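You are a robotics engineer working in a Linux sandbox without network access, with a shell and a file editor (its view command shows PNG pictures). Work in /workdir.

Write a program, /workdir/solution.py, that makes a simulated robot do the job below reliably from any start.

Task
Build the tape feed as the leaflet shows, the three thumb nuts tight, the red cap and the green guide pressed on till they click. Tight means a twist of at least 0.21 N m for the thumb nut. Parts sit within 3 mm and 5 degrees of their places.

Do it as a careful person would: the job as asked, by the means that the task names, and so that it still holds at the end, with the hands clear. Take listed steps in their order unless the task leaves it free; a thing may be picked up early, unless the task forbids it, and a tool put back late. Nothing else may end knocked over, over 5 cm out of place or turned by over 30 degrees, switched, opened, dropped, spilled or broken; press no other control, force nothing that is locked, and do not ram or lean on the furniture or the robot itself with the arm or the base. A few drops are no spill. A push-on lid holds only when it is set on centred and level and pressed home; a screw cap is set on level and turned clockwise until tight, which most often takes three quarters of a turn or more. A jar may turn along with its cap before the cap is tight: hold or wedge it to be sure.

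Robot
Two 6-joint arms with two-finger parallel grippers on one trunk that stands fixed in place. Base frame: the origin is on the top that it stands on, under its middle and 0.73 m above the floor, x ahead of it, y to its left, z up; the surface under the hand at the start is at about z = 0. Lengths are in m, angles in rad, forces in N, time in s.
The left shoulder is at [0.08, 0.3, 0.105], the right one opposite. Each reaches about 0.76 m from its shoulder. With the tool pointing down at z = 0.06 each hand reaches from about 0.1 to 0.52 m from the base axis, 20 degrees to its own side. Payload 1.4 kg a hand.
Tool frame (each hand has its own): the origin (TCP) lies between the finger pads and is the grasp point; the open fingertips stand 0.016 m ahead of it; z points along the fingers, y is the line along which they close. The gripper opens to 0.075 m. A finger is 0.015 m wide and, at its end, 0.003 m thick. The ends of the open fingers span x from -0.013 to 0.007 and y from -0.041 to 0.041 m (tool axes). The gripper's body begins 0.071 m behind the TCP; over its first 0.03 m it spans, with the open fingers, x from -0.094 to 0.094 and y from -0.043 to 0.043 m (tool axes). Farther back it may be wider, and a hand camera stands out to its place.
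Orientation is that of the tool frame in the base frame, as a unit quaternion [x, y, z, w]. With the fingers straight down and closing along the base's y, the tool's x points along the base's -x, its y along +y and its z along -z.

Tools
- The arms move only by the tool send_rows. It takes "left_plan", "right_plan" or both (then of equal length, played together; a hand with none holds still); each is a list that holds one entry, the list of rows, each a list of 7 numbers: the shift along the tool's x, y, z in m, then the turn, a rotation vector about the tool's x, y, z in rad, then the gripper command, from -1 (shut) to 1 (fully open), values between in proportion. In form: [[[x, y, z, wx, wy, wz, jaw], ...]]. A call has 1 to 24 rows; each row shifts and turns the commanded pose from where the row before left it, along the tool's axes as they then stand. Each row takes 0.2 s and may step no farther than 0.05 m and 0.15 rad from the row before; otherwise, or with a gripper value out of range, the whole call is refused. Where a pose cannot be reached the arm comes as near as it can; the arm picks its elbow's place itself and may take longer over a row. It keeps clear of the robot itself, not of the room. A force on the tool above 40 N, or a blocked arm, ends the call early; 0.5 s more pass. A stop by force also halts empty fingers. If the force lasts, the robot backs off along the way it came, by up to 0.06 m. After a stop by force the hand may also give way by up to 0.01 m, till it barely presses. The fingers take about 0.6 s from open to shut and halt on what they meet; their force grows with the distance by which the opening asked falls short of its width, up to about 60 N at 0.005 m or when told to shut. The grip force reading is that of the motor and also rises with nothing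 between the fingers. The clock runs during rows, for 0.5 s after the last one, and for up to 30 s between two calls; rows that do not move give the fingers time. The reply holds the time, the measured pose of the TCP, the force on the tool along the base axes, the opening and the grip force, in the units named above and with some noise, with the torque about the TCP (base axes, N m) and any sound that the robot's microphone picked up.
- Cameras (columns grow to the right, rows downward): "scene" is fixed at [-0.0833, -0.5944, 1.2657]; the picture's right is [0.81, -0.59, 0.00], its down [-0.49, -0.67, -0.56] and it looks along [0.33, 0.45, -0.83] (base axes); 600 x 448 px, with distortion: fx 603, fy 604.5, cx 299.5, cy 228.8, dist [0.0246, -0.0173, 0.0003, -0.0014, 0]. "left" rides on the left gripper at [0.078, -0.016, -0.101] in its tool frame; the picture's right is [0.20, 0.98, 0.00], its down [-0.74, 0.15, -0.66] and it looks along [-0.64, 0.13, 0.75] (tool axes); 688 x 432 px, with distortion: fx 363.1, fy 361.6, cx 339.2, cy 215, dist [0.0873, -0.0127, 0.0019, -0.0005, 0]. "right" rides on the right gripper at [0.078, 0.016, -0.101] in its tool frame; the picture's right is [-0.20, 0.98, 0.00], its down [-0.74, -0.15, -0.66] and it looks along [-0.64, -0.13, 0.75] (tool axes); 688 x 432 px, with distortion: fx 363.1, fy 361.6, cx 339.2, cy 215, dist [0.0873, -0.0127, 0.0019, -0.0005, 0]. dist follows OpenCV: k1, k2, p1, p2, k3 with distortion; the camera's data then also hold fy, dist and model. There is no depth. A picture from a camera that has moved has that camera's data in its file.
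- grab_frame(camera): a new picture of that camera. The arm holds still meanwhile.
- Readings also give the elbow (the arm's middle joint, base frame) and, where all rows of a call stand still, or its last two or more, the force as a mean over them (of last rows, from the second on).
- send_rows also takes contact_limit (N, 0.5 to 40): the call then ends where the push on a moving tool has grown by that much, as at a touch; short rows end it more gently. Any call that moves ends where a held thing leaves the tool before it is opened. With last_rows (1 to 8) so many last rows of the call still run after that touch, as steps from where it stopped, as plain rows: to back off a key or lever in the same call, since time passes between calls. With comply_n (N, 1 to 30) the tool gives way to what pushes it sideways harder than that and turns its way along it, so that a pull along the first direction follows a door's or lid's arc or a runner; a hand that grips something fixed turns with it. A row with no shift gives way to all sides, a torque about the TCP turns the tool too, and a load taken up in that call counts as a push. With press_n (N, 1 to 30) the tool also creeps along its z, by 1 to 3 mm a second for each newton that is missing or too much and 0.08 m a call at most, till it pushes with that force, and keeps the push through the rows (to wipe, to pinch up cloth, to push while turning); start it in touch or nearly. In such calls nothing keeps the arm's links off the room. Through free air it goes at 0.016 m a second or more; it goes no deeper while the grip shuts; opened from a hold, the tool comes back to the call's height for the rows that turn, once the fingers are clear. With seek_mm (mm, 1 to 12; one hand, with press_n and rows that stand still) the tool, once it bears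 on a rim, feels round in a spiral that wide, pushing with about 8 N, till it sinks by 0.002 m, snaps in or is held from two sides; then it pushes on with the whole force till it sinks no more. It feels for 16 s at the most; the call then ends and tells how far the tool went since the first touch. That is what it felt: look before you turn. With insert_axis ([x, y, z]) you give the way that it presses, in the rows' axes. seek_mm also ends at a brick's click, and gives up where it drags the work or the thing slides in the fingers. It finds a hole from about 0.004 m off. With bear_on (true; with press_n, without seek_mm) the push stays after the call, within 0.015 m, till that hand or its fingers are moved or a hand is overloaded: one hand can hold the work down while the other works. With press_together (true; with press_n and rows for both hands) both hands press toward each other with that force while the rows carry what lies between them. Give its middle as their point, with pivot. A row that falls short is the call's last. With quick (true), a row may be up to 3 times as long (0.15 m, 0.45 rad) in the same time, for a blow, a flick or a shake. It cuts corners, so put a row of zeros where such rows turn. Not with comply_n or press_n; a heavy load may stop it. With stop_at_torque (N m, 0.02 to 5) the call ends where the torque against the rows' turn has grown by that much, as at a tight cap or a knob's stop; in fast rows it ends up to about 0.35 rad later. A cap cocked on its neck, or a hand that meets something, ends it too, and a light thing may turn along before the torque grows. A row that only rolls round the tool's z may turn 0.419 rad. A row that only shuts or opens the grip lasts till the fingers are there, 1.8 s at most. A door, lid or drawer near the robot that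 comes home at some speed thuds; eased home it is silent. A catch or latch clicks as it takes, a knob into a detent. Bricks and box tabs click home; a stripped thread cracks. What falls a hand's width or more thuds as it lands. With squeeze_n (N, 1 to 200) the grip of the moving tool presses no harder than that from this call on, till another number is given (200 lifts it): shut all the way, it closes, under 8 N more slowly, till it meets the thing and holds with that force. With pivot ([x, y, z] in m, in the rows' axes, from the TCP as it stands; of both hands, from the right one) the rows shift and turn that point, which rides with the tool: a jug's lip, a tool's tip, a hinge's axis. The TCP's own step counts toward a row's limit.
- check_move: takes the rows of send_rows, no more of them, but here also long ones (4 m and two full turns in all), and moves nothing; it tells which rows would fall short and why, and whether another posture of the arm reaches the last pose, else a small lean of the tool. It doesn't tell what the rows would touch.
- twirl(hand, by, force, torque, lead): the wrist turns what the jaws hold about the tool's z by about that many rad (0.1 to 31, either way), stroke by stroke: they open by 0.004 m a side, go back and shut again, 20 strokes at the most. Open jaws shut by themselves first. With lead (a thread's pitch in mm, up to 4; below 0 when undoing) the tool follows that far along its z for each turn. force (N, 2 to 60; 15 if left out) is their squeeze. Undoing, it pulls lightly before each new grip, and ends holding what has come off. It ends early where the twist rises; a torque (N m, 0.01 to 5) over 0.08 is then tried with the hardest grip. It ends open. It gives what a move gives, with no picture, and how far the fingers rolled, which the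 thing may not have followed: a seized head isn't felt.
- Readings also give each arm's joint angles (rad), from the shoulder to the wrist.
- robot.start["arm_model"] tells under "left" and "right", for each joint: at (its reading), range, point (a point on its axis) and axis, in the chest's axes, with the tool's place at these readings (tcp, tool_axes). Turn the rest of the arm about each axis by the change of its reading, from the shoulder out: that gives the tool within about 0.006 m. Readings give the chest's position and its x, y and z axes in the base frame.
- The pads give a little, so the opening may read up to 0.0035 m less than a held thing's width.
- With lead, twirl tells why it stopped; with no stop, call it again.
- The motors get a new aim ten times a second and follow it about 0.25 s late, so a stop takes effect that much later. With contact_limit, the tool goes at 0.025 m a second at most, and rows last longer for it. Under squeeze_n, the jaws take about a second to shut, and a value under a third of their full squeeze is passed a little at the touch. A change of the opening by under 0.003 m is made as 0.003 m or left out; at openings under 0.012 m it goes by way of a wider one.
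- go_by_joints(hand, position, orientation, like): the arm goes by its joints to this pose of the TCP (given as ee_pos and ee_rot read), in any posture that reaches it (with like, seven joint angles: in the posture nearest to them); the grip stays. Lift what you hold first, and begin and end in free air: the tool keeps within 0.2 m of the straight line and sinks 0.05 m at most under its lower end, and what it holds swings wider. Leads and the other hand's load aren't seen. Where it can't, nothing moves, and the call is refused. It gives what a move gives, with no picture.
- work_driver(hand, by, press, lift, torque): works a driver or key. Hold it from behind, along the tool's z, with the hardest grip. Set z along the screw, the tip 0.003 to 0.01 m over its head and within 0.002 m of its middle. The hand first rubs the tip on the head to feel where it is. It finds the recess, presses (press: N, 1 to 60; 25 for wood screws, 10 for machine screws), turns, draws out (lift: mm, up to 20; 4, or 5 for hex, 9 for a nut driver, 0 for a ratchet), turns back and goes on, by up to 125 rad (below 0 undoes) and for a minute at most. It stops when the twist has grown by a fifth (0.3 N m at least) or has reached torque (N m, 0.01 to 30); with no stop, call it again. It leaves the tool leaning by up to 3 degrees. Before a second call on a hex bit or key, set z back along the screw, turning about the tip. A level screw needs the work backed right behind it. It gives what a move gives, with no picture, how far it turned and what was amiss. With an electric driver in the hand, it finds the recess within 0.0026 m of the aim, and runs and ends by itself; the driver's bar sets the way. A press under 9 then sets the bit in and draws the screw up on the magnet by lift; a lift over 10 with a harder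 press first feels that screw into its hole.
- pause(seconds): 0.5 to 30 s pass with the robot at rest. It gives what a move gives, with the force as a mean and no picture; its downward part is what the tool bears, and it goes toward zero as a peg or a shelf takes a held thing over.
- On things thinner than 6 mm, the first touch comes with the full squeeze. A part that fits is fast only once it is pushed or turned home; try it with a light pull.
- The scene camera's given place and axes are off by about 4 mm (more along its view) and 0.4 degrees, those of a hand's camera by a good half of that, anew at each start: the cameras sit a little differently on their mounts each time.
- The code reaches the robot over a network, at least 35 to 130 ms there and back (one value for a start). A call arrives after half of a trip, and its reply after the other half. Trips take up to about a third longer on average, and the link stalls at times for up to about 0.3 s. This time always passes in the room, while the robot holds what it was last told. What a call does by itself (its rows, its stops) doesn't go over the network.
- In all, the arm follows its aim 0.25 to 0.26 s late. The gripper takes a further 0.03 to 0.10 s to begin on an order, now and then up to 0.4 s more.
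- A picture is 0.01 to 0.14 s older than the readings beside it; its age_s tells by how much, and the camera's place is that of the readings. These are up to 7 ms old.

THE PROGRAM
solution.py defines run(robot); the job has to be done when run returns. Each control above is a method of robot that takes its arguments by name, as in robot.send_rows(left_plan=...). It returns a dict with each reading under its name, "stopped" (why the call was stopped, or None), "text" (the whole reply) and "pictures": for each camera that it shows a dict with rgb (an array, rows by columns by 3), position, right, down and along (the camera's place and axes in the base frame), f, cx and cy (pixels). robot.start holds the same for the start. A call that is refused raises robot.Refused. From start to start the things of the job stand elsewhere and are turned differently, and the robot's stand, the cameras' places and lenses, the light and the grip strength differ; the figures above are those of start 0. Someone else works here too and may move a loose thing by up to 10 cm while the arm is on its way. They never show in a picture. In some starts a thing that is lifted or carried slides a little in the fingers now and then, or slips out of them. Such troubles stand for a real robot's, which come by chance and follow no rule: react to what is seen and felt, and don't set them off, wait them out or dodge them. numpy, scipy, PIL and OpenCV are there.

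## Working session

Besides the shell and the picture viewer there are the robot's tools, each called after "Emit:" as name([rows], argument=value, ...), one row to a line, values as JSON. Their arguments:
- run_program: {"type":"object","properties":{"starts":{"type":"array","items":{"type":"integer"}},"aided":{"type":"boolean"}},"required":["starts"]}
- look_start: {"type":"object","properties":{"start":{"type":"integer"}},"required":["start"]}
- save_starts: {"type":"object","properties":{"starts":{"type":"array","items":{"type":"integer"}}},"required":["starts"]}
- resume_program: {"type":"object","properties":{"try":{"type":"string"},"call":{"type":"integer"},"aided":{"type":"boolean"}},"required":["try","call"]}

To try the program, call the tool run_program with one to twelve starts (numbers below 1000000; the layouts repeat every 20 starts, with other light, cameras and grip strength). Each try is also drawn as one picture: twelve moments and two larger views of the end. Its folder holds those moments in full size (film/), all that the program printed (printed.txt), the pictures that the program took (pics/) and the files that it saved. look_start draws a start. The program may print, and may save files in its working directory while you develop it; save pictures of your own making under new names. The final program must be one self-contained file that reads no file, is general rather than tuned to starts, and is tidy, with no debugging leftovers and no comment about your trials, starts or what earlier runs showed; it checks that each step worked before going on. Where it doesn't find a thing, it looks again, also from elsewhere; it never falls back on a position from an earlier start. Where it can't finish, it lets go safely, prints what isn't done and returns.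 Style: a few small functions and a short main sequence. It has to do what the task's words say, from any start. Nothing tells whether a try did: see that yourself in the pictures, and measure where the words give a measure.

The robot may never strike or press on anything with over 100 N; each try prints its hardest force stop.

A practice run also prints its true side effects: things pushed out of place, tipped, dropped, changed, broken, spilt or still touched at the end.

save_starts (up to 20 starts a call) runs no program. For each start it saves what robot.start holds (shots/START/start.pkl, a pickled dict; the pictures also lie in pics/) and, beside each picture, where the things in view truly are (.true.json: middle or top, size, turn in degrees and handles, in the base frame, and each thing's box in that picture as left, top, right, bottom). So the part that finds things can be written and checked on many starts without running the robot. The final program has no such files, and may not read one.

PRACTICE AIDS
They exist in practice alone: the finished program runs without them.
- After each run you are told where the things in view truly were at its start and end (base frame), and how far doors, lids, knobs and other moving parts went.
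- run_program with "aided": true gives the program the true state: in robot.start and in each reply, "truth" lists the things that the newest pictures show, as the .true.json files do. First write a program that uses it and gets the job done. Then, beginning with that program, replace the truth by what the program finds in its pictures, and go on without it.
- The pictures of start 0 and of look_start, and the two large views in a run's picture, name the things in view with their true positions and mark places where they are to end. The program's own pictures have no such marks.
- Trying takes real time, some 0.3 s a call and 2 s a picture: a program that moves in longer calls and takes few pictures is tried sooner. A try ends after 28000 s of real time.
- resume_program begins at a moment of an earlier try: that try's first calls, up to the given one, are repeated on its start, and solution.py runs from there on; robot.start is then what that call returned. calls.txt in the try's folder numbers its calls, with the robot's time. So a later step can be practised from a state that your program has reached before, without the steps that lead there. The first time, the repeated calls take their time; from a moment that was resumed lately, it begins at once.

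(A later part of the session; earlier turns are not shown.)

```bash
cd /workdir/dev/src; cat 50_find.py 55_parts.py 60_bench.py 70_plan.py
```

```text
# ---------------------------------------------------------------- finding the things


def find_fixture(views):
    """The fixture's pose and a rough correction of each arm's tool, from where the views show wood."""
    arms = list(dict.fromkeys(view.arm for view in views))
    pixels = [view.grid(14) for view in views]
    colours = [view.sample(grid[None])[0] + 1 for view, grid in zip(views, pixels)]
    wood = np.clip(np.log(np.vstack(colours)) @ (4, 0, -4) - 0.4, 0, 1)
    scale = np.r_[0.1, 0.2, 0.2, [0.015] * 3, [0.06] * 3, [0.015] * 3, [0.06] * 3]

    def misfit(x, blur):
        shifts = dict(zip(arms, x[3:].reshape(2, 6)))
        for view in views:
            view.camera = inv(pose((*x[:2], 0), (0, 0, x[2]))) @ view.tool @ step(shifts[view.arm]) @ view.arm.mount
        points = np.vstack([view.cast(grid, 0.013) for view, grid in zip(views, pixels)])
        board, plate = (np.tanh(np.maximum(s.corners.min(0) - points, points - s.corners.max(0))[:, :2].max(1) / blur)
                        for s in (BOARD, PLATE))
        return np.r_[(plate - board) / 2 - wood, x[2:] / scale[2:]]

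    starts = [np.r_[x, y, yaw, np.zeros(12)] for x in (0.25, 0.31, 0.37) for y in np.arange(-0.25, 0.3, 0.05)
              for yaw in (-0.2, 0, 0.2)]
    x = min(starts, key=lambda x: norm(misfit(x, 0.03)))
    for blur in (0.025, 0.01, 0.004):
        x = least_squares(misfit, x, x_scale=scale, args=[blur], ftol=1e-3).x
    return pose((*x[:2], 0), (0, 0, x[2])), dict(zip(arms, x[3:].reshape(2, 6)))


def calibrate(views):
    """Finds the fixture and lets each arm learn its errors from the views."""
    fixture, guesses = find_fixture(views)
    for view in views:
        view.arm.base = inv(fixture)
        view.arm.aim(view)
    views = sorted(views, key=lambda view: -len(view.outline(placed([PLATE]))[0]))
    for arm, guess in guesses.items():
        own = [view for view in views if view.arm is arm]
        arm.learn(own[0], lambda spread: Match(twist(step(guess), EYE), spread_of(5, 1), 1, 0))
        for doubt in (arm.doubt, arm.doubt):
            arm.doubt = doubt
            for view in own:
                arm.align(view, placed(FIXTURE), placed([LEAFLET]))
    return fixture


GROUND = Terrain(placed([BOARD, PLATE, *STAND[:3]]))


class Sight:
    """The paint at every few pixels of a view, where neither the hand nor the given bodies are in the way."""

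    def __init__(self, view, bodies, stride=3):
        self.view, self.stride = view, stride
        self.pixels = np.mgrid[4:view.size[1] - 4:stride, 4:view.size[0] - 4:stride][::-1].transpose(1, 2, 0)
        self.points = view.cast(self.pixels, -5 * MM).reshape(*self.pixels.shape[:2], 3)
        self.open = (np.abs(self.points[..., :2] - (0.05, 0)) < (0.28, 0.6)).all(2)
        self.open[self.open] = view.sees(self.points[self.open], bodies)
        logs = np.log(view.sample(self.pixels) + 3)
        table = np.array([*PAINTS.values(), *SHADED.values()])
        width = 0.07 + 0.12 * norm(table[:, :2], axis=1)
        misfit = (norm(logs[..., None, ::2] - logs[..., None, 1:2] - table[:, :2], axis=3) / width) ** 2
        hue = misfit[..., :len(PAINTS)].argmin(2)
        level = logs.mean(2) - np.median(np.r_[(logs.mean(2) - table[hue, 2])[self.open & (hue < 2)], 5.14])
        misfit += ((np.clip(level, -1.1, 0.3)[..., None] - table[:, 2]) / 0.25) ** 2 + 4 * np.log(width)
        on_plate = (np.abs(view.cast(self.pixels, 0.016)[:, :2]) < PLATE.corners.max(0)[:2] + 4 * MM).all(1).reshape(hue.shape)
        misfit[~on_plate, 2] += 9
        misfit[on_plate, -1] += 2
        self.paint = np.array([*PAINTS, *SHADED])[misfit.argmin(2)]

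    def covered(self, part, points, margin=0):
        eye = self.view.camera[:3, 3]
        back = inv(part.bodies[0][1])
        points, eye = carry(back, points), carry(back, eye)
        return np.any([solid.hides(points, eye, margin) for solid in part.kind.solids], axis=0)

    def around(self, part, scale=1.3):
        """Index of some hundred samples round the part."""
        size = scale * part.kind.radius * self.view.focal[0] / max(norm(part.place - self.view.camera[:3, 3]), 0.05)
        middle, size = (self.view.project(part.place)[::-1] - 4) / self.stride, 1.25 * size / self.stride
        return tuple(slice(max(int(m - size), 0), max(int(m + size) + 2, 0), int(size / 14) + 1) for m in middle)

    def compare(self, part):
        """How well the part's silhouette and paint agree, and the shift from one to the other."""
        window = self.around(part)
        free = self.open[window]
        points, paint = self.points[window][free], self.paint[window][free]
        shape = self.covered(part, points) if len(points) else free[free]
        near = norm(np.cross(part.place - self.view.camera[:3, 3], unit(points - self.view.camera[:3, 3])), axis=1)
        eye, ends = (carry(inv(part.pose), p) for p in (self.view.camera[:3, 3], points))
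        face = eye + (ends - eye) * ((np.sign(eye[2]) * part.kind.height / 2 - eye[2]) / (ends - eye)[:, 2:])
        solid = norm(face[:, :2], axis=1) >= part.kind.solids[0].bore
        shape, blob = shape & solid, np.isin(paint, part.kind.paints) & (near < 1.25 * part.kind.radius) & solid
        if not shape.any() or not blob.any():
            return 0, np.zeros(3)
        shift = (points[blob].mean(0) - points[shape].mean(0)) * (1 - part.place[2] / self.view.camera[2, 3])
        return (shape & blob).sum() / (shape | blob).sum(), shift

    def strike(self, part):
        """Leaves the part's silhouette out from now on."""
        window = tuple(slice(s.start, s.stop) for s in self.around(part))
        free = self.open[window]
        if free.any():
            free[free.copy()] = ~self.covered(part, self.points[window][free], 1.2 * MM)


def rest(part):
    """Lowers or lifts the part onto the ground."""
    skin = part.kind.skin @ part.pose[:3, :3].T
    part.pose = raised(part.pose, (GROUND.height(part.place + 0.8 * skin) - part.place[2] - skin[:, 2]).max())
    return part


def downhill(place, radius):
    """Direction of the step in the ground near a place, or None."""
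    offsets = np.array(circle(radius, 0))
    heights = GROUND.height(place + offsets)
    return unit((heights.mean() - heights) @ offsets) if np.ptp(heights) > MM else None


def roller_kind(view, part, blockers):
    """Tells the rubber roller from the others by the colour of its waist, where that shows."""
    waist = carry(part.pose, np.vstack([circle(12.5, z) for z in (-6, 0, 6)]) * MM)
    waist = waist[view.sees(waist, part.bodies + blockers)]
    if len(waist) < 22:
        return part.kind
    red, green, _ = np.median(view.sample(view.project(waist)[None])[0], axis=0)
    return RUBBER if red > 1.28 * green else ROLLER


def refine(sight, part, blockers):
    """The part fitted to the edges in the sight, how well its paint agrees, and how well its edges."""
    level = min(norm(part.pose[2, :3] - turn[2, :3]) for turn in part.kind.rests) < 0.03
    spread = spread_of((3, 3, 0.7), (0.5, 0.5, 10)) if level else spread_of((3, 3, 2), 8)
    frame = pose(part.place)
    match = fit(part.bodies, frame, spread, sight.view, blockers, 5)
    part = Part(part.kind, frame @ step(match.shift) @ inv(frame) @ part.pose)
    shown = sight.view.sees(carry(part.pose, part.kind.skin[::5]), blockers).mean()
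    overlap = sight.compare(part)[0]
    part.score = overlap * (0.3 + 0.7 * match.support) * (0.35 + 0.65 * shown) + 0.04 * level
    if part.kind in (ROLLER, RUBBER) and part.score > 0.5:
        part.kind = roller_kind(sight.view, part, blockers)
    return part, overlap, match.support


def guesses(sight, kind, pixel):
    """Poses of a kind near a pixel, rated by their silhouettes."""
    def slid(part, steps):
        for _ in range(steps):
            part.score, shift = sight.compare(rest(part))
            part.pose = pose(shift) @ part.pose
        return part

    place = sight.view.cast(pixel, 0.01 + kind.height / 2)[0]
    first = slid(Part(kind, pose(place) @ kind.rests[0]), 4)
    if first.score < (0.12 if len(kind.rests) > 7 else 0.3):
        return []
    down = downhill(first.place, kind.radius)
    tips = [EYE] if down is None else [pose(turn=np.cross((0, 0, 1), down) * angle)
                                      for angle in np.arange(0, 1, 0.25) * min(1, 0.02 / kind.radius) ** 1.2]
    turns = [tip @ turn for tip in tips for turn in (kind.rests if tip is tips[0] or kind is GUIDE else kind.rests[:1])]
    return [slid(Part(kind, pose(first.place) @ turn), 3) for turn in turns]


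def detect(sight, kinds, blockers):
    """The parts of these kinds that the sight shows."""
    found = []
    for paint in dict.fromkeys(kind.paints[0] for kind in kinds):
        tried = np.zeros(sight.open.shape, np.uint8)
        for _ in range(12):
            mask = cv2.morphologyEx(np.uint8(sight.paint == paint), cv2.MORPH_CLOSE, np.ones((3, 3))) * sight.open
            depth = cv2.distanceTransform(mask, cv2.DIST_L2, 3) * (tried == 0)
            seed = np.unravel_index(depth.argmax(), depth.shape)
            if depth[seed] < 1.9:
                break
            cv2.circle(tried, tuple(map(int, seed[::-1])), int(2 * depth[seed] + 2), 1, -1)
            rated = [part for kind in kinds if kind.paints[0] == paint for part in guesses(sight, kind, sight.pixels[seed])]
            rated = sorted((part for part in rated if part.score > 0.4), key=lambda part: -part.score)[:6]
            best = max((refine(sight, part, blockers)[0] for part in rated), key=lambda part: part.score, default=None)
            if best and best.score > 0.5:
                found.append(best)
                sight.strike(best)
    return found


# ---------------------------------------------------------------- what is where

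TIPS = np.vstack([solid.skin(3 * MM) for solid in FINGERS[1][:2]])
SHANKS = np.vstack([solid.skin(6 * MM) for solid in FINGERS[1][2:]])
BODY = np.vstack([solid.skin(12 * MM) for solid in PALM])
MOTOR = WRIST.skin(12 * MM)


def headroom(arm, terrain, tool, opening, wide=0, q=None):
    """How far a hand may sink before it comes too close to the terrain or to the foot of its arm."""
    def both(points):
        points = points + (0, opening / 2, 0)
        return np.vstack([points, points * (1, -1, 1)])

    q = arm.joints(tool) if q is None else q
    body = carry(arm.chain.forward(q), BODY) - arm.chain.foot
    over_foot = body[norm(body[:, :2], axis=1) < 0.07, 2] - 0.075
    motor = pose((-0.044, 0, 0), (0, 0, q[5])) @ pose((0.044, 0, 0))
    groups = ((both(TIPS), 2, 1.5), (both(SHANKS), 4, 2), (BODY, 9, 5), (carry(motor, MOTOR), 9, 5))
    return min(over_foot.min(initial=1), *(terrain.headroom(carry(tool, points), margin + wide) - gap * MM
                                           for points, margin, gap in groups))


def bodies_of(parts):
    return [body for part in parts for body in part.bodies]


def gap(one, two):
    return norm(one.place - two.place) - one.kind.radius - two.kind.radius


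def same_place(one, two):
    """Whether two sightings cannot be of different parts."""
    return any(solid.distance(carry(inv(where), a.place[None]))[0] < 0.45 * min(a.kind.height, a.kind.width * MM)
               for a, b in ((one, two), (two, one)) for solid, where in b.bodies)


class Bench:
    """The arms, the parts that lie about, and those that are built in."""

    def __init__(self, robot):
        self.arms = [Arm(robot, "left"), Arm(robot, "right")]
        self.loose, self.built, self.last_seen, self.vain_searches = [], [], np.zeros(3), []
        for arm in self.arms:
            arm.jaw = 0
            arm.reset()
            arm.play([arm.overview(30), arm.overview(70)])
        views = [arm.snap() for arm in self.arms for _ in arm.sweep()]
        self.fixed = placed([LEAFLET]) + placed(FEET, inv(calibrate(views)))
        self.ground = Terrain(placed(FIXTURE + STAND) + self.fixed)
        self.working = self.arms[-1]
        for view in views:
            self.review(view.arm.aim(view))

    def terrain(self, without=None):
        return Terrain(bodies_of(part for part in self.loose + self.built if part is not without), self.ground)

    def around(self, part):
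        """What is in the way of a hand that grasps the part; the fingers pass a small one on both sides."""
        return self.terrain(part if part.kind.radius < 0.04 else None)

    def lacks(self, kind):
        return sum(part.kind is kind for part in self.loose + self.built) < kind.count

    def look(self, arm, held=()):
        """Takes a picture, from which the arm learns where it is and the bench where the parts are."""
        view = arm.snap()
        arm.align(view, placed(FIXTURE) + bodies_of(self.built), self.fixed + bodies_of([*self.loose, *held]))
        return view

    def review(self, view):
        """Brings the list of loose parts up to date with a view."""
        kept = [part for part in self.loose if part.mounted]
        known = self.fixed + placed(FIXTURE[2:]) + bodies_of(self.built + kept)
        sight = Sight(view, known)
        for part in sorted((part for part in self.loose if not part.mounted), key=lambda part: -part.kind.radius):
            others = known + bodies_of(other for other in self.loose if other is not part)
            if view.sees(carry(part.pose, part.kind.skin[::5]), others).mean() > 0.4:
                fresh, overlap, support = refine(sight, part, others)
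                if overlap < 0.35:
                    continue
                part.score *= 0.9
                if overlap * support < 0.7:
                    kept += [part, fresh]
                    continue
                part.pose, part.kind, part.score = fresh.pose, fresh.kind, max(part.score, fresh.score)
            kept.append(part)
            if part.score > 0.7:
                sight.strike(part)
        wanted = [kind for kind in KINDS if sum(part.kind is kind for part in self.built) < kind.count]
        self.loose = []
        for part in sorted(kept + detect(sight, wanted, known), key=lambda part: -part.score - part.mounted):
            twin = next((other for other in self.loose if same_place(part, other)), None)
            if twin and {twin.kind, part.kind} == {ROLLER, RUBBER}:
                twin.kind = roller_kind(view, replace(twin, kind=RUBBER), known)
            elif not twin and (part.kind in wanted or part.kind is RUBBER):
                self.loose.append(part)


# ---------------------------------------------------------------- planning

ROOMY, TIGHT, LET_GO = 16 * MM, 10 * MM, 7 * MM         # by how much the jaws are wider than the part


@dataclass(eq=False)
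class Seat:
    """Where a part is to be put. From that far above, its pin or socket guides it."""
    kind: Kind
    pose: np.ndarray
    depth: float = 0

    def offset(self, part):
        """How far a part is beside the seat and above it, and by what angle it leans."""
        off = part.place - self.pose[:3, 3]
        return norm(off[:2]), off[2], min(lean(part.pose @ like) for like in part.kind.alike[[0, -1]])

    def covers(self, part):
        return part.kind is self.kind and self.offset(part)[0] < 0.015

    def bears(self, part):
        aside, above, leans = self.offset(part)
        return aside < 2.5 * MM and above < self.depth and leans < 12 * DEG

    def holds(self, part):
        aside, above, leans = self.offset(part)
        return aside < 2 * MM and abs(above) < 2.5 * MM and leans < 4 * DEG


@dataclass
class Stance:
    cost: float
    grasp: np.ndarray       # the tool's pose in the part's frame
    lift: float             # by how much the hand has to stay higher than that
    opening: float


@dataclass
class Move:
    cost: float
    arm: Arm
    part: Part
    pick: Stance
    seat: Seat
    put: Stance


def cheapest(moves):
    return min(filter(None, moves), key=lambda move: move.cost, default=None)


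def stance(arm, terrain, thing, grasp, rise, lift_cost, most_lift, openings):
    """The easiest of the like ways to hold a part or a seat's part by that grasp, or None."""
    grasps = thing.kind.alike @ grasp
    tools = thing.pose @ grasps
    q = arm.rough_joints(tools)
    slack = np.minimum(arm.slack(q), arm.slack(arm.rough_joints(raised(tools, rise))) + 0.05)
    leans = np.arccos(np.clip(-tools[:, 2, 2], -1, 1))
    costs = np.clip(1 - slack / 0.3, 0, 1) ** 2 + leans ** 2 + 3 * np.abs(tools[:, 2, 1]) + 0.1 * np.abs(q - arm.q).max(1)
    costs += sum(np.exp(-norm(q - mishap, axis=1) / 0.6) for mishap in arm.mishaps)
    costs[(slack < 0.06) | (leans > 64 * DEG)] = np.inf
    best = None
    for i in np.argsort(costs):
        if costs[i] >= (best.cost if best else np.inf):
            break
        aim = arm.joints(tools[i])
        for more, wide, extra in openings:
            opening = thing.kind.width * MM + more
            lift = max(0, -headroom(arm, terrain, tools[i], opening, wide, aim))
            cost = costs[i] + extra + lift * lift_cost
            if lift <= most_lift and cost < (best.cost if best else np.inf):
                best = Stance(cost, grasps[i], lift, opening)
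            if not lift:
                break
    return best


def pick_stance(arm, terrain, part, grasp, most_lift=3.5 * MM):
    return stance(arm, terrain, part, grasp, 0.03, 150, most_lift, [(ROOMY, 2, 0), (ROOMY, 0, 0.4), (TIGHT, 0, 1)])


def put_stance(arm, terrain, seat, grasp):
    most = max(seat.depth - 12 * MM, 0 if seat.kind is NUT else 3 * MM)
    return stance(arm, terrain, seat, grasp, seat.depth + 0.012, 40, most, [(LET_GO, 1, 0), (LET_GO, 0, 0.3)])


def spare_seats(terrain, part, near, *other_turns):
    """Free, level places to set the part down, in each attitude; the best come first."""
    spots = np.mgrid[-170:171:20, -440:441:20, 0:1].reshape(3, -1).T * MM
    rings = spots[:, None] + np.vstack([circle(r, 0, sides=24) for r in np.arange(0, part.kind.radius + 0.06, 0.008)])
    heights, radii = terrain.height(rings, 4), norm(rings[0] - spots[0], axis=1)
    uneven = (np.abs(heights - heights[:, :1]) > MM) & (radii < part.kind.radius + 8 * MM)
    free = np.where(heights > heights[:, :1] + 0.012, radii, 1).min(1) - part.kind.radius
    merit = np.minimum(free, 0.05) - 0.3 * norm(spots[:, :2] - near[:2], axis=1)
    chosen = []
    for i in np.argsort(-merit):
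        if len(chosen) < 10 and heights[i, 0] < 0.012 and not uneven[i].any() and all(norm(spots[i] - s) > 0.05 for s in chosen):
            chosen.append(spots[i])
    turns = [turn for turn in part.kind.rests if turn[2, 2] > -0.1]
    groups = [turn for turn in turns if turn[2, 2] > 0.9], [turn for turn in turns if turn[2, 2] <= 0.9], other_turns
    return [Seat(part.kind, rest(Part(part.kind, pose(spot) @ turn)).pose) for group in groups for spot in chosen for turn in group]


def plan(bench, part, seat, due=True):
    """The move that takes the part to its seat, if it is due, or else to a spare one from where it can go on."""
    around, empty, grasps = bench.around(part), bench.terrain(part), part.kind.grasps
    keys = [(arm, side, n) for arm in bench.arms for side, n in grasps]
    picks = {key: pick_stance(key[0], around, part, grasps[key[1:]]) for key in keys}
    puts = {key: put_stance(key[0], empty, seat, grasps[key[1:]]) for key in keys
            if abs(key[2]) < (1 if part.kind is NUT else 9)}
    if not any(picks.values()) or due and not any(puts.values()):
        return None

    def easiest(goal, options):
        return cheapest(Move(pick.cost + put.cost + 0.017 * n * n, arm, part, pick, goal, put)
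                        for (arm, _, n), pick, put in options if pick and put)

    def set_down(spare, arm, side, n):
        """A part that is let go with a small lean rights itself."""
        for off in (0, -1, 1, -2, 2):
            if put := (side, n + off) in grasps and put_stance(arm, empty, spare, grasps[side, n + off]):
                return replace(put, cost=put.cost + 0.5 * abs(off), lift=max(put.lift, 0.13 * part.kind.radius * abs(off)))

    if part.mounted and seat.bears(part):
        return easiest(seat, ((key, pick, pick) for key, pick in picks.items() if abs(key[2]) < 3))
    best = easiest(seat, ((key, picks[key], put) for key, put in puts.items() if due))
    between = np.mean([carry(arm.base, arm.chain.foot + (0.2, 0, 0)) for arm in bench.arms], axis=0)
    for spare in spare_seats(bench.terrain(), part, between) if not best or best.cost > 4 else ():
        onward = easiest(seat, ((key, pick_stance(key[0], empty, spare, grasps[key[1:]]), put)
                                for key, put in puts.items() if put))
        ahead = 2.5 + (onward.cost if onward else 20 + 3 * lean(spare.pose))
        if not best or ahead < best.cost:
            first = easiest(spare, ((key, pick, set_down(spare, *key)) for key, pick in picks.items() if pick))
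            if first and (not best or first.cost + ahead < best.cost):
                best = replace(first, cost=first.cost + ahead)
    return best
```

```bash
cd /workdir/dev/src; cat 80_skills.py 90_main.py; cat ../trace.py ../../tmp/tail_full.py
```

```text
# ---------------------------------------------------------------- handling


def travel(bench, arm, goal, jaw=None):
    """Takes a hand to a pose, on the shortest of several paths that clears everything."""
    if bench.working is not arm:
        park(bench, bench.working)
        bench.working = arm
    arm.reset()
    terrain, start, end = bench.terrain(), arm.tool, arm.joints(goal)
    jaw = arm.jaw if jaw is None else jaw

    def risk(aims):
        total = 0
        for a, b in zip([arm.q, *aims], aims):
            count = int(np.abs(b - a).max() / 0.06) + 1
            for q in np.linspace(b, a, count, endpoint=False):
                tool = arm.actual(q, 0, arm.error)
                room = min([headroom(arm, terrain, tool, max(jaw, arm.width), 6, q)]
                           + [terrain.headroom(carry(part.pose, part.kind.skin[::3]), 8) for part in arm.held(tool)])
                total += (1 + 2000 * max(0.012 - room, 0)) * np.abs(b - a).max() / count
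        return total

    paths = []
    for level in (0.1, 0.13, 0.17):
        up, over = (arm.joints(raised(tool, max(level - tool[2, 3], 0))) for tool in (start, goal))
        drawn_in = [np.r_[q[0], arm.overview(0)[1:4], q[4:]] for q in (up, over)]
        paths += [[up, up, over, over, end], [up, *drawn_in, over, over, end]]
    path = min(paths, key=risk)
    arm.lead(path[:2])
    arm.jaw = jaw
    arm.play(path[2:])
    if np.abs(arm.q - end).max() > 0.1:
        raise Setback("the hand did not get there")


def park(bench, arm):
    travel(bench, arm, arm.actual(arm.overview(70), 0, arm.error), 0)


def peer(bench, place, tilt, arms=()):
    """A picture of a place, taken from near by and from a side where nothing is in the way."""
    terrain, ways = bench.terrain(), []
    for arm, yaw, more in itertools.product(arms or bench.arms, range(0, 360, 20), (0, 15, 30)):
        tool = pointing(place, yaw * DEG, (tilt + more) * DEG) @ pose((0, 0, -0.09))
        lift = max(0, 0.01 - headroom(arm, terrain, tool, 0, 6))
        q = arm.rough_joints(raised(tool, lift))
        if lift < 0.05 and arm.slack(q) > 0.06:
            ray = np.linspace(place, (raised(tool, lift) @ arm.mount)[:3, 3], 40)[4:]
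            cost = 200 * max(0, 0.012 - terrain.headroom(ray, 4)) + 10 * lift + more / 15 + 0.3 * np.abs(q - arm.q).max()
            ways.append((cost + (arm is not bench.working), arm, raised(tool, lift)))
    _, arm, tool = min(ways, key=lambda way: way[0], default=(0, bench.working, None))
    if ways:
        travel(bench, arm, tool, 0)
    return bench.look(arm)


def close_in(bench, arm, part, pick):
    """Brings the open hand over a part; returns the part and the stance as they are from close by."""
    for _ in range(3):
        planned = part.pose @ pick.grasp
        back = raised(planned @ pose((0, 0, -0.03)), 0.02)
        lift = 5 * MM - headroom(arm, bench.terrain(), back, pick.opening, 4)
        travel(bench, arm, raised(back, max(lift, 0)), pick.opening)
        view = bench.look(arm)
        if part.mounted:
            break
        bench.review(view)
        seen = [other for other in bench.loose if other.kind is part.kind and norm(other.place - part.place) < 0.015]
        if not seen or not (pick := pick_stance(arm, bench.around(part := seen[0]), part, pick.grasp, 5.5 * MM)):
            raise Setback(f"the {part.kind.name} does not lie as expected")
        off = twist(planned, part.pose @ pick.grasp)
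        if norm(off[:3]) < 4 * MM and norm(off[3:]) < 10 * DEG:
            break
    return part, pick


def take_hold(bench, move):
    arm, bench.last_seen = move.arm, move.part.place
    part, pick = close_in(bench, arm, replace(move.part), move.pick)
    goal = raised(part.pose @ pick.grasp, pick.lift)
    over = pose(0.035 * unit((0, 0, 1) - goal[:3, 1] * goal[2, 1])) @ goal
    arm.jaw = pick.opening
    arm.settle(over, 1.5 * MM, 2)
    arm.slide(over, goal, 0.4)
    bench.loose = [other for other in bench.loose if not same_place(other, part)]
    arm.heard = ""
    arm.set_jaw(0)
    arm.send(squeeze_n=part.kind.squeeze)
    pad = part.pose @ pick.grasp @ PAD
    slip = twist(pad, arm.tool @ PAD) * (1, 0, 1, 0, 1, 0)
    arm.kind, arm.hold = part.kind, PAD @ inv(pad @ step(slip)) @ part.pose
    check_hold(arm)


def spans(arm, kind):
    return abs(arm.width - kind.width * MM + MM) < 3.5 * MM


def check_hold(arm):
    if not spans(arm, kind := arm.kind):
        let_go(arm, kind, 0.045)
        raise Setback(f"the {kind.name} is not in the fingers")


def let_go(arm, kind, rise):
    arm.release(max(arm.width, kind.width * MM) + LET_GO)
    arm.send()
    arm.rise(rise)


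def spot_in_hand(bench, arm):
    """Takes a picture; returns the pose in which it shows the held part between the fingers, and how sure that is."""
    check_hold(arm)
    view = bench.look(arm, arm.held(arm.tool))
    frame, around = view.tool @ PAD, bodies_of(bench.built)

    def fitted(x, z, pitch):
        part = Part(arm.kind, frame @ pose((x * MM, 0, z * MM), (0, pitch * DEG, 0)) @ inv(PAD) @ arm.hold)
        match = fit(part.bodies, frame, spread_of((2, 0.4, 2), (1.5, 3, 1.5)), view, around, 8)
        hold = inv(view.tool) @ frame @ step(match.shift) @ inv(frame) @ part.pose
        change = twist(arm.hold, hold)
        return hold, match.support - 10 * norm(change[:3]) - 0.2 * norm(change[3:])

    best = fitted(0, 0, 0)
    if best[1] < 0.6:
        others = [fitted(*start) for start in itertools.product((-5, 0, 5), (0, 5), (-30, -15, 0, 15, 30))]
        best = max([best, *others], key=lambda pair: pair[1])
    return best


def line_up(bench, arm, seat, put, above, within):
    """Brings the held part just over its seat; returns the stance for the way in which it is really held."""
    for _ in range(3):
        like = max(seat.kind.alike, key=lambda like: np.trace(like.T @ put.grasp @ arm.hold))
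        travel(bench, arm, raised(seat.pose @ like @ inv(arm.hold), seat.depth + 0.02))
        hold, _ = spot_in_hand(bench, arm)
        change = twist(arm.hold, hold)
        if norm(change[:3]) < 6 * MM and norm(change[3:]) < 8 * DEG:
            arm.settle(raised(seat.pose @ like @ inv(hold), seat.depth + above), within, 3)
            return replace(put, grasp=like @ inv(hold))
        arm.hold = hold
        if not (put := put_stance(arm, bench.terrain(), seat, inv(hold))):
            break
    raise Setback(f"the {seat.kind.name} has slid in the fingers")


def lower(arm, goal, low):
    """Lowers the held part to a height over its seat; returns by how much it falls short."""
    high = (arm.tool - goal)[2, 3]
    if high > low:
        arm.slide(raised(goal, high), raised(goal, low), 0.1 if high - low < 0.017 else 0.3)
    return (arm.tool - goal)[2, 3] - low


def dip(arm, seat, goal, side):
    """Tips a corner of the held peg into its socket, draws it against the far walls and sets it upright."""
    tip = seat.pose[:3, 3] + (0, 0, seat.depth - seat.kind.height / 2)
    along = unit(unit(goal[:3, 2] * (1, 1, 0)) + side * goal[:3, 1])
    across = np.cross((0, 0, 1), along)
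    way = [pose(tip + (ahead * along + aside * across + (0, 0, up)) * MM, tilt * DEG * across)
           @ pose(-tip) @ raised(goal, seat.depth) for ahead, aside, up, tilt in
           [(-3.5, 0, 7, 17), (-3.5, 0, 2, 17), (-3.5, 0, -4, 17), (-2, 4, -4, 17), (0, -4, -4, 17), (3, 4, -4, 17),
            (6, -3, -4, 17), (8, 0, -4, 17), (7, 0, -5, 8), (5, 0, -6, 0), (2, 2, -7, -2), (0, -2, -7, 0), (0, 0, -7, 0)]]
    arm.settle(way[0], 1.2 * MM, 2)
    arm.follow(way, 0.3)


def enter(arm, seat, goal, attempt):
    """Sets the held part on the tip of its pin and, if it does not sink, feels round with a light push."""
    low, short = seat.depth - 7 * MM, 2.5 * MM if seat.kind not in FAST else 4 * MM
    if seat.kind is GUIDE:
        dip(arm, seat, goal, (-1) ** attempt)
    elif lower(arm, goal, low) > short:
        arm.follow([pose((2 + 0.8 * attempt) * MM * np.sin(a / 6) * np.array([np.cos(a), np.sin(a), 0])) @ raised(goal, low)
                    for a in np.linspace(0, 6 * np.pi, 22)])
    return (arm.tool - goal)[2, 3] - low < short + 0.5 * MM


def stroke(arm, seat, goal):
    """Poses of the tool round a nut, clockwise, from as far back to as far on as the arm gets."""
    tools = np.array([seat.pose @ pose(turn=(0, 0, -angle)) @ inv(seat.pose) @ goal for angle in np.arange(-32, 33) / 8])
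    barred = arm.slack(arm.rough_joints(tools)) < 0.04
    barred[32] = False
    return tools[~barred & (barred.cumsum() == barred.cumsum()[32])]


def turn(arm, tools, pace=3, **options):
    """Goes along a stroke, from the pose that the tool is nearest to."""
    tools = tools[np.abs(arm.rough_joints(tools) - arm.q).max(1).argmin():]
    return arm.follow([arm.tool, *tools[::-pace][::-1]], pace, quick=pace > 1, **options)


def start_thread(arm, seat, goal):
    """Turns the nut on the tip of its pin; tells whether it then holds against a light pull."""
    turn(arm, stroke(arm, seat, raised(goal, seat.depth - 7 * MM)), 1)
    before = arm.tool
    arm.rise(7 * MM)
    return (arm.tool - before)[2, 3] < 3 * MM


def twist_home(arm, seat, way):
    """Turns a snug nut on in small steps with the hardest grip; tells whether it withstood the full twist."""
    arm.send(squeeze_n=60)
    twists = []
    for angle in np.arange(1, min(3 * len(way), 30)) / 25:
        arm.play([arm.joints(seat.pose @ pose(turn=(0, 0, -angle)) @ inv(seat.pose) @ way[0]) + arm.bias])
        twists.append(arm.twist)
        if arm.twist > 0.38 or sum(twists[-12:]) > 12 * 0.29:
            return True
        if len(twists) > 5 and np.mean(twists[-4:]) < 0.08:
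            break
    return False


def tighten(arm, seat):
    """Runs the held nut down stroke by stroke; tells whether it came tight."""
    tools = seat.pose @ NUT.alike @ NUT.grasps[1, 0]
    way = stroke(arm, seat, tools[np.abs(arm.rough_joints(tools) - arm.q).max(1).argmin()])
    snug = seat.holds(*arm.held(arm.tool))
    for _ in range(int(600 / len(way))):
        arm.release(NUT.width * MM + ROOMY)
        turn(arm, way[::-1])
        arm.set_jaw(0)
        if snug and twist_home(arm, seat, way):
            return True
        snug = not snug and (turn(arm, way, squeeze_n=42, stop_at_torque=0.25)["stopped"] or arm.twist > 0.15)
        if not snug and not spans(arm, NUT):
            break
    return False


def mount(bench, arm, seat, put):
    """Threads the held part on its pin, or into its socket."""
    if seat.kind is NUT:
        first = stroke(arm, seat, raised(seat.pose @ put.grasp, seat.depth))[:3][-1]
        put = replace(put, grasp=inv(seat.pose) @ raised(first, -seat.depth))
    for attempt in range(4):
        put = line_up(bench, arm, seat, put, {GUIDE: 10, BRIDGE: 8}.get(seat.kind, 4) * MM, 0.8 * MM)
        goal = seat.pose @ put.grasp
        sank = enter(arm, seat, goal, attempt)
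        if seat.kind is NUT:
            if start_thread(arm, seat, goal):
                return put
        elif sank or arm.clicked:
            hold, support = spot_in_hand(bench, arm)
            if support < 0.6 or seat.bears(Part(seat.kind, arm.tool @ hold)) or arm.clicked:
                return put
        arm.rise(0.02)
    raise Setback(f"the {seat.kind.name} does not go on")


def find_on_seat(bench, view, seat):
    """The part that the view shows on a seat, or higher up on its pin, or None."""
    around = placed(FIXTURE) + bodies_of(bench.built)
    spread = spread_of((3, 3, 0.7) if seat.kind is REEL else (0.6, 0.6, 3), (2, 2, 1))
    best = Part(seat.kind, seat.pose, 0.45)
    for height in np.arange(0, seat.depth, 4 * MM):
        start = raised(seat.pose, height)
        match = fit(Part(seat.kind, start).bodies, start, spread, view, around)
        if match.length > 40 and match.support > best.score + 0.1 * (height > 0):
            best = Part(seat.kind, start @ step(match.shift), match.support, mounted=True)
    return best if best.mounted else None


def centre(bench, arm, seat):
    """Shifts the held part, which no pin guides, to the middle of its seat."""
    for _ in range(3):
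        part = find_on_seat(bench, bench.look(arm, arm.held(arm.tool)), seat)
        if not part or seat.offset(part)[0] < 1.2 * MM:
            break
        arm.settle(pose(seat.pose[:3, 3] - part.place + (0, 0, MM)) @ arm.tool, 0.7 * MM, 3)


def drive_home(bench, arm, seat, put):
    """Takes a mounted part down to its seat; tells whether it is fast there, as far as it has to be."""
    if seat.kind in FAST:
        with suppress(Setback):
            if seat.kind is NUT:
                return tighten(arm, seat)
            if not arm.clicked:
                arm.press(28)
        return arm.clicked
    goal = raised(arm.tool, (seat.pose @ put.grasp - arm.tool)[2, 3])
    if lower(arm, goal, put.lift) > 4 * MM:
        arm.settle(raised(goal, put.lift), 1.4 * MM, 2)
        if (arm.tool - goal)[2, 3] - put.lift > max(seat.depth - 12 * MM, 8 * MM):
            raise Setback(f"the {seat.kind.name} has missed its pin")
    if seat.kind is REEL:
        centre(bench, arm, seat)
    return True


def install(bench, move):
    arm, seat, put = move.arm, move.seat, move.put
    if not (move.part.mounted and seat.bears(move.part)):
        arm.rise(0.03)
        put = mount(bench, arm, seat, put)
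    fast = drive_home(bench, arm, seat, put)
    let_go(arm, seat.kind, 0.02)
    part = find_on_seat(bench, bench.look(arm, [Part(seat.kind, seat.pose)]), seat)
    arm.rise(max(0, seat.pose[2, 3] + seat.depth + 0.035 - arm.tool[2, 3]))
    for tilt in (10, 30):
        if not (part and seat.holds(part)):
            part = find_on_seat(bench, peer(bench, seat.pose[:3, 3], tilt), seat) or part
    if fast and (seat.holds(part) if part else seat.kind in FAST):
        return bench.built.append(Part(seat.kind, part.pose if seat.kind is REEL else seat.pose))
    bench.loose += [part] if part else []
    bench.last_seen = seat.pose[:3, 3] * (1, 1, 0)
    raise Setback(f"the {seat.kind.name} is not home")


def set_aside(bench, arm, seat, put):
    put = line_up(bench, arm, seat, put, 12 * MM, 2.5 * MM)
    lower(arm, seat.pose @ put.grasp, put.lift)
    let_go(arm, seat.kind, 0.045)
    bench.loose.append(Part(seat.kind, seat.pose, 0.6))


def free_hand(bench):
    """Sets down whatever the working hand still holds."""
    arm = bench.working
    if not arm.kind:
        return
    bench.last_seen = arm.tool[:3, 3] * (1, 1, 0)
    check_hold(arm)
    terrain, part = bench.terrain(), arm.held(arm.tool)[0]
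    arm.rise(max(0, 0.02 - terrain.headroom(carry(part.pose, part.kind.skin))))
    for spare in spare_seats(terrain, part, part.place, pose(turn=part.pose[:3, :3])):
        if put := put_stance(arm, terrain, spare, inv(arm.hold)):
            return set_aside(bench, arm, spare, put)
    arm.rise(min(0, 2 * MM - terrain.headroom(carry(arm.tool @ arm.hold, part.kind.skin))))
    let_go(arm, part.kind, 0.045)


def search(bench, kind, tilt):
    """Looks over the table, first where a part was last seen, until all parts of a kind are known."""
    if bench.vain_searches.count(kind) > 2:
        return
    grid = [np.array([x, y, 0]) for x in (-0.13, 0.1) for y in np.arange(-0.45, 0.5, 0.15)]
    places = [bench.last_seen, *sorted(grid, key=lambda place: norm(place - bench.last_seen))]
    for place in [part.place for part in bench.loose if {kind, part.kind} == {RUBBER, ROLLER}] + places:
        if bench.lacks(kind):
            bench.review(peer(bench, place, tilt))
    bench.vain_searches += [kind] * bench.lacks(kind)


# ---------------------------------------------------------------- the job


def on(pin, kind, foot, hollow=0):
    """The seat on a pin of a part whose hole begins that far above its foot."""
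    x, y, top = PINS[pin]
    return Seat(kind, pose(np.array([x, y, foot]) * MM) @ inv(kind.foot), (top - foot - hollow) * MM)


ROLLER_PINS, PILLARS = ("far pin", "middle pin", "near pin"), ("far pillar", "near pillar")
LEAFLET_STEPS = [
    [*(on(pin, SPACER, DECK) for pin in ROLLER_PINS), on("spindle", RING, DECK)],
    [on("spindle", PLATTER, DECK + 10)],
    [on("spindle", REEL, DECK + 13)],
    [on("spindle", COVER, DECK + 20, hollow=12.5)],
    [on("middle pin", RUBBER, DECK + 10)],
    [on("far pin", ROLLER, DECK + 10), on("near pin", ROLLER, DECK + 10)],
    [on(pin, SLEEVE, DECK) for pin in PILLARS],
    [Seat(BRIDGE, pose((0, -0.048, (DECK + 42) * MM)), (PINS["far pillar"][2] - DECK - 38) * MM)],
    [on("spindle", NUT, DECK + 49), *(on(pin, NUT, DECK + 46) for pin in PILLARS)],
    [Seat(GUIDE, pose((0, -0.152, (DECK + 19.5) * MM)), 10 * MM), on("middle pin", CAP, DECK + 46)],
]


def parts_for(bench, seat):
    parts = [part for part in bench.loose if part.kind is seat.kind]
    return [part for part in parts if part.mounted and seat.covers(part)] or [part for part in parts if not part.mounted]


def next_move(bench, seat, tilt):
    """The easiest move towards a seat; failing that, after a closer look, one that clears a neighbour away."""
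    search(bench, seat.kind, tilt)
    for doubtful in [None, *parts_for(bench, seat)]:
        if doubtful:
            bench.review(peer(bench, doubtful.place, tilt))
        if move := cheapest(plan(bench, part, seat) for part in parts_for(bench, seat)):
            return move
    pairs = itertools.product([*parts_for(bench, seat), Part(seat.kind, seat.pose)], bench.loose)
    for part, other in sorted(pairs, key=lambda pair: gap(*pair)):
        later = next(later for seats in LEAFLET_STEPS for later in seats if later.kind is other.kind)
        if other is not part and not other.mounted and gap(part, other) < 0.08 and (move := plan(bench, other, later, False)):
            return move
    raise Setback(f"there is no way to the {seat.kind.name}")


def empty_seats(bench, seats):
    return [seat for seat in seats if not any(map(seat.covers, bench.built))]


def fill(bench, seats):
    """Fills the seats of one step of the leaflet; tells whether that worked."""
    for tilt in [20, 0, 35] * (3 + 2 * len(seats)):
        if not (seats := empty_seats(bench, seats)):
            break
        try:
            free_hand(bench)
            move = next_move(bench, seats[0], tilt)
            take_hold(bench, move)
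            if move.seat is seats[0]:
                install(bench, move)
            else:
                move.arm.rise(0.03)
                set_aside(bench, move.arm, move.seat, move.put)
        except Setback as setback:
            print(f"Trying anew: {setback}.")
            bench.working.mishaps.append(bench.working.q)
            seats.append(seats.pop(0))
    return not empty_seats(bench, seats)


def run(robot):
    bench = Bench(robot)
    for arm in bench.arms[::-1]:
        with suppress(Setback):
            peer(bench, np.array(PINS["middle pin"]) * (MM, MM, 0), 20, [arm])
    done = all(fill(bench, seats) for seats in LEAFLET_STEPS)
    for tidy_up in (free_hand, free_hand, lambda bench: park(bench, bench.working)):
        with suppress(Setback):
            tidy_up(bench)
    left = [seat.kind.name for seats in LEAFLET_STEPS for seat in empty_seats(bench, seats)]
    print("The tape feed is built." if done else f"Not built in: {', '.join(left)}.")

# ---- tracing (development only)
import io
class _P(pickle.Pickler):
    def persistent_id(s,o):
        if isinstance(o,Kind): return ('k',o.name)
        if isinstance(o,Rec): return ('r',)
        if isinstance(o,Terrain): return ('t',)
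        if o is LEAFLET: return ('l',)
class _U(pickle.Unpickler):
    def find_class(s,m,n): return globals()[n] if n in('Bench','Arm','Chain','Part','Solid','Match','Seat') else super().find_class(m,n)
    def persistent_load(s,p): return {k.name:k for k in KINDS+[RUBBER]}[p[1]] if p[0]=='k' else REC if p[0]=='r' else LEAFLET if p[0]=='l' else None
def _plain(b): return dict(arms=[{**a.__dict__,'chain':a.chain.__dict__,'reply':None} for a in b.arms],working=b.arms.index(b.working),feet=b.fixed[-1][1],loose=[(p.kind,p.pose,p.score,p.mounted) for p in b.loose],built=[(p.kind,p.pose) for p in b.built])
def _unplain(d):
    b=Bench.__new__(Bench); b.arms=[]
    for x in d['arms']:
        a=Arm.__new__(Arm); a.mishaps=[]; a.__dict__.update(x); a.chain=Chain.__new__(Chain); a.chain.__dict__.update(x['chain']); b.arms.append(a)
    b.last_seen=np.zeros(3); b.vain_searches=[]; b.working=b.arms[d['working']]; b.loose=[Part(*x) for x in d['loose']]; b.built=[Part(*x) for x in d['built']]
    b.fixed=placed([LEAFLET])+placed(FEET,d['feet']); b.ground=Terrain(placed(FIXTURE+STAND)+b.fixed); return b
def dumps(o): f=io.BytesIO(); _P(f).dump(o); return f.getvalue()
def loads(b): return _U(io.BytesIO(b)).load()
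W0=time.time(); STATES={}; VIEWS=[]; LOG=[]; N0=0
def say(*a): LOG.append(' '.join(map(str,a)))
def mm(v): return np.round(np.array(v)*1000,1)
def wrap(owner,name,before=None,after=None):
    f=globals()[name] if owner is None else getattr(owner,name)
    def g(*a,**k):
        if before: before(*a,**k)
        r=f(*a,**k)
        if after: after(r,*a,**k)
        return r
    globals().__setitem__(name,g) if owner is None else setattr(owner,name,g)
def _desc(m):
    def st(P,s):
        T=P@s.grasp; h=np.arctan2(-T[1,0],-T[0,0]); return 'at %s yaw %.0f lean %.0f lift %.1f op %.0f sl %.2f'%(mm(P[:2,3]).round(),h/DEG,np.arccos(-T[2,2])/DEG,s.lift*1000,s.opening*1000,m.arm.slack(m.arm.rough_joints(T)))
    return '%s cost %.1f %s %s | %s %s'%(m.part.kind.name,m.cost,m.arm.side,st(m.part.pose,m.pick),st(m.seat.pose,m.put),'' if m.seat.depth else 'SPARE')
WALL=2400
class TimeUp(Exception): pass
def _fetch(b,m):
    BENCH[0]=b
    STATES[REC.n]=dumps(_plain(b)); say('#%d t%.0f wall%.0f'%(REC.n,b.working.reply['t'],time.time()-W0),_desc(m),'MOUNTED' if m.part.mounted else ''); m.was=m.part.pose
def _closed(r,b,arm,part,pick): say('  close: moved',mm(r[0].place-part.place),'score %.2f lift %.1f op %.0f'%(r[0].score,r[1].lift*1000,r[1].opening*1000),truth_off(r[0]))
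wrap(None,'close_in',None,_closed)
wrap(None,'take_hold',_fetch,lambda r,b,m: say('  #%d gripped: w %.1f'%(REC.n,m.arm.width*1000),'hold-nominal',mm(twist(inv(m.pick.grasp),m.arm.hold)[:3])))
def _late(*a,**k):
    if time.time()-W0>WALL: raise TimeUp()
wrap(None,'travel',_late)
TRUE={'spacer':'brass spacer','platter':'reel platter','reel':'small tape reel','cover':'reel cover','sleeve':'pillar sleeve','bridge':'roller bridge','red cap':'oil cap','green guide':'tape guide'}
BENCH=[None]
def truth_off(part):
    """estimate minus truth (mm), true tilt"""
    T=next((r.get('truth') for n,k,r in REC.log[::-1] if n=='grab_frame'),None)
    if not T or BENCH[0] is None: return ''
    f0=np.r_[np.round((inv(BENCH[0].arms[0].base)[:2,3]-(.035,.045))/.05)*.05+(.035,.045),0]
    c=[t for t in T if t['name']==TRUE.get(part.kind.name,part.kind.name)]
    if not c: return 'true?'
    t=min(c,key=lambda t:norm(t['centre']-f0-part.place)); return 'est-true %s tilt %.0f/%d'%(mm(part.place-t['centre']+f0),lean(part.pose)/DEG,t['tilt'])
def _look(v,b,arm,held=()):
    VIEWS.append(dumps(dict(n=REC.n,side=arm.side,tool=v.tool,camera=v.camera,read=np.array(next(r for n,k,r in REC.log[::-1] if n=='grab_frame')['pictures'][arm.side]['position']),width=v.width,posture=v.posture,gain=arm.gain,loose=[(p.kind,p.pose) for p in b.loose],built=[(p.kind,p.pose) for p in b.built],held=[(p.kind,p.pose) for p in held])))
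wrap(Bench,'look',None,_look)
wrap(Arm,'align',None,lambda m,arm,v,*a: REC.n>31 and say('  #%d align'%REC.n,mm(m.shift),'sup %.2f len %.0f'%(m.support,m.length)))
def _hand(r,b,arm):
    h,sup=r; d=loads(VIEWS.pop()); p=Part(arm.kind,d['tool']@h); VIEWS.append(dumps({**d,'held':[(arm.kind,p.pose)]}))
    D=inv(PAD)@h@inv(arm.hold)@PAD; w=twist(EYE,D); say('     in hand',mm(w[:3]),np.round(w[3:]/DEG,1),'sup %.2f'%sup,truth_off(p))
wrap(None,'spot_in_hand',None,_hand)
wrap(Arm,'settle',lambda arm,*a:setattr(arm,'n0',REC.n),lambda r,arm,g,*a: say('     settle x%d'%(REC.n-arm.n0),mm((arm.tool-g)[:3,3]),'bias',mm(arm.bias)))
wrap(None,'lower',None,lambda r,arm,g,lo: say('  #%d lower to %.1f'%(REC.n,lo*1000),mm((arm.tool-raised(g,lo))[:3,3]),'F',arm.reply[arm.side+'_wrist_force'],'w %.1f'%(arm.width*1000)))
wrap(None,'enter',lambda arm,*a:setattr(arm,'n1',REC.n),lambda r,arm,s,g,*a: say('  #%d SPIRAL'%REC.n,r,mm((arm.tool-raised(g,s.depth))[:3,3])) if REC.n>arm.n1+1 else None)
wrap(None,'start_thread',None,lambda r,*a: say('  #%d thread'%REC.n,r))
wrap(None,'tighten',None,lambda r,arm,s: say('  #%d tight'%REC.n,r,arm.twist))
wrap(None,'twist_home',lambda arm,*a:setattr(arm,'n2',len(REC.log)),lambda r,arm,*a: say('  #%d twist_home'%REC.n,r,[x[2][arm.side+'_torque'][2] for x in REC.log[arm.n2+1:]]))
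wrap(None,'peer',lambda b,p,t,*a: say('  #%d PEER'%REC.n,mm(p),t))
wrap(None,'find_on_seat',None,lambda p,b,v,s: say('  #%d seat'%REC.n,*(('NONE',) if not p else (mm(p.place-s.pose[:3,3]),'lean %.1f sup %.2f'%(lean(p.pose)/DEG,p.score),truth_off(p)))))
wrap(Arm,'press',lambda arm,*a,**k:setattr(arm,'t0',arm.tool),lambda r,arm,*a,**k: say('  #%d press'%REC.n,a,k,r,mm((arm.tool-arm.t0)[:3,3]),'F',arm.reply[arm.side+'_wrist_force']))
_print=print
def print(*a,**k):
    say(*a)
    if not str(a[0]).startswith('   #'): _print(*a,**k)
_run=run
def run(robot):
    global REC; REC=robot=Rec(robot); t0=time.process_time()
    try:
        if RESUME:
            st=pickle.load(open(RESUME[0]+'/states.pkl','rb')); REC.n=RESUME[1]; b=_unplain(loads(st[RESUME[1]]))
            r=robot._r.pause(seconds=0.5) if 'left_ee_pos' not in robot.start else robot.start
            REC.n+=r is not robot.start
            for a in b.arms: a.note(r)
            resumed(b)
        else: _run(robot)
    except TimeUp: print('WALL LIMIT')
    finally:
        robot.save(); pickle.dump(STATES,open('states.pkl','wb')); pickle.dump(VIEWS,open('views.pkl','wb')); say('cpu %.0f wall %.0f'%(time.process_time()-t0,time.time()-W0)); open('log.txt','w').write('\n'.join(LOG)+'\n')
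def resumed(b):
    global Bench
    B=Bench; Bench=lambda r:b
    try: _run(REC)
    finally: Bench=B
RESUME=None
WALL=2700
```

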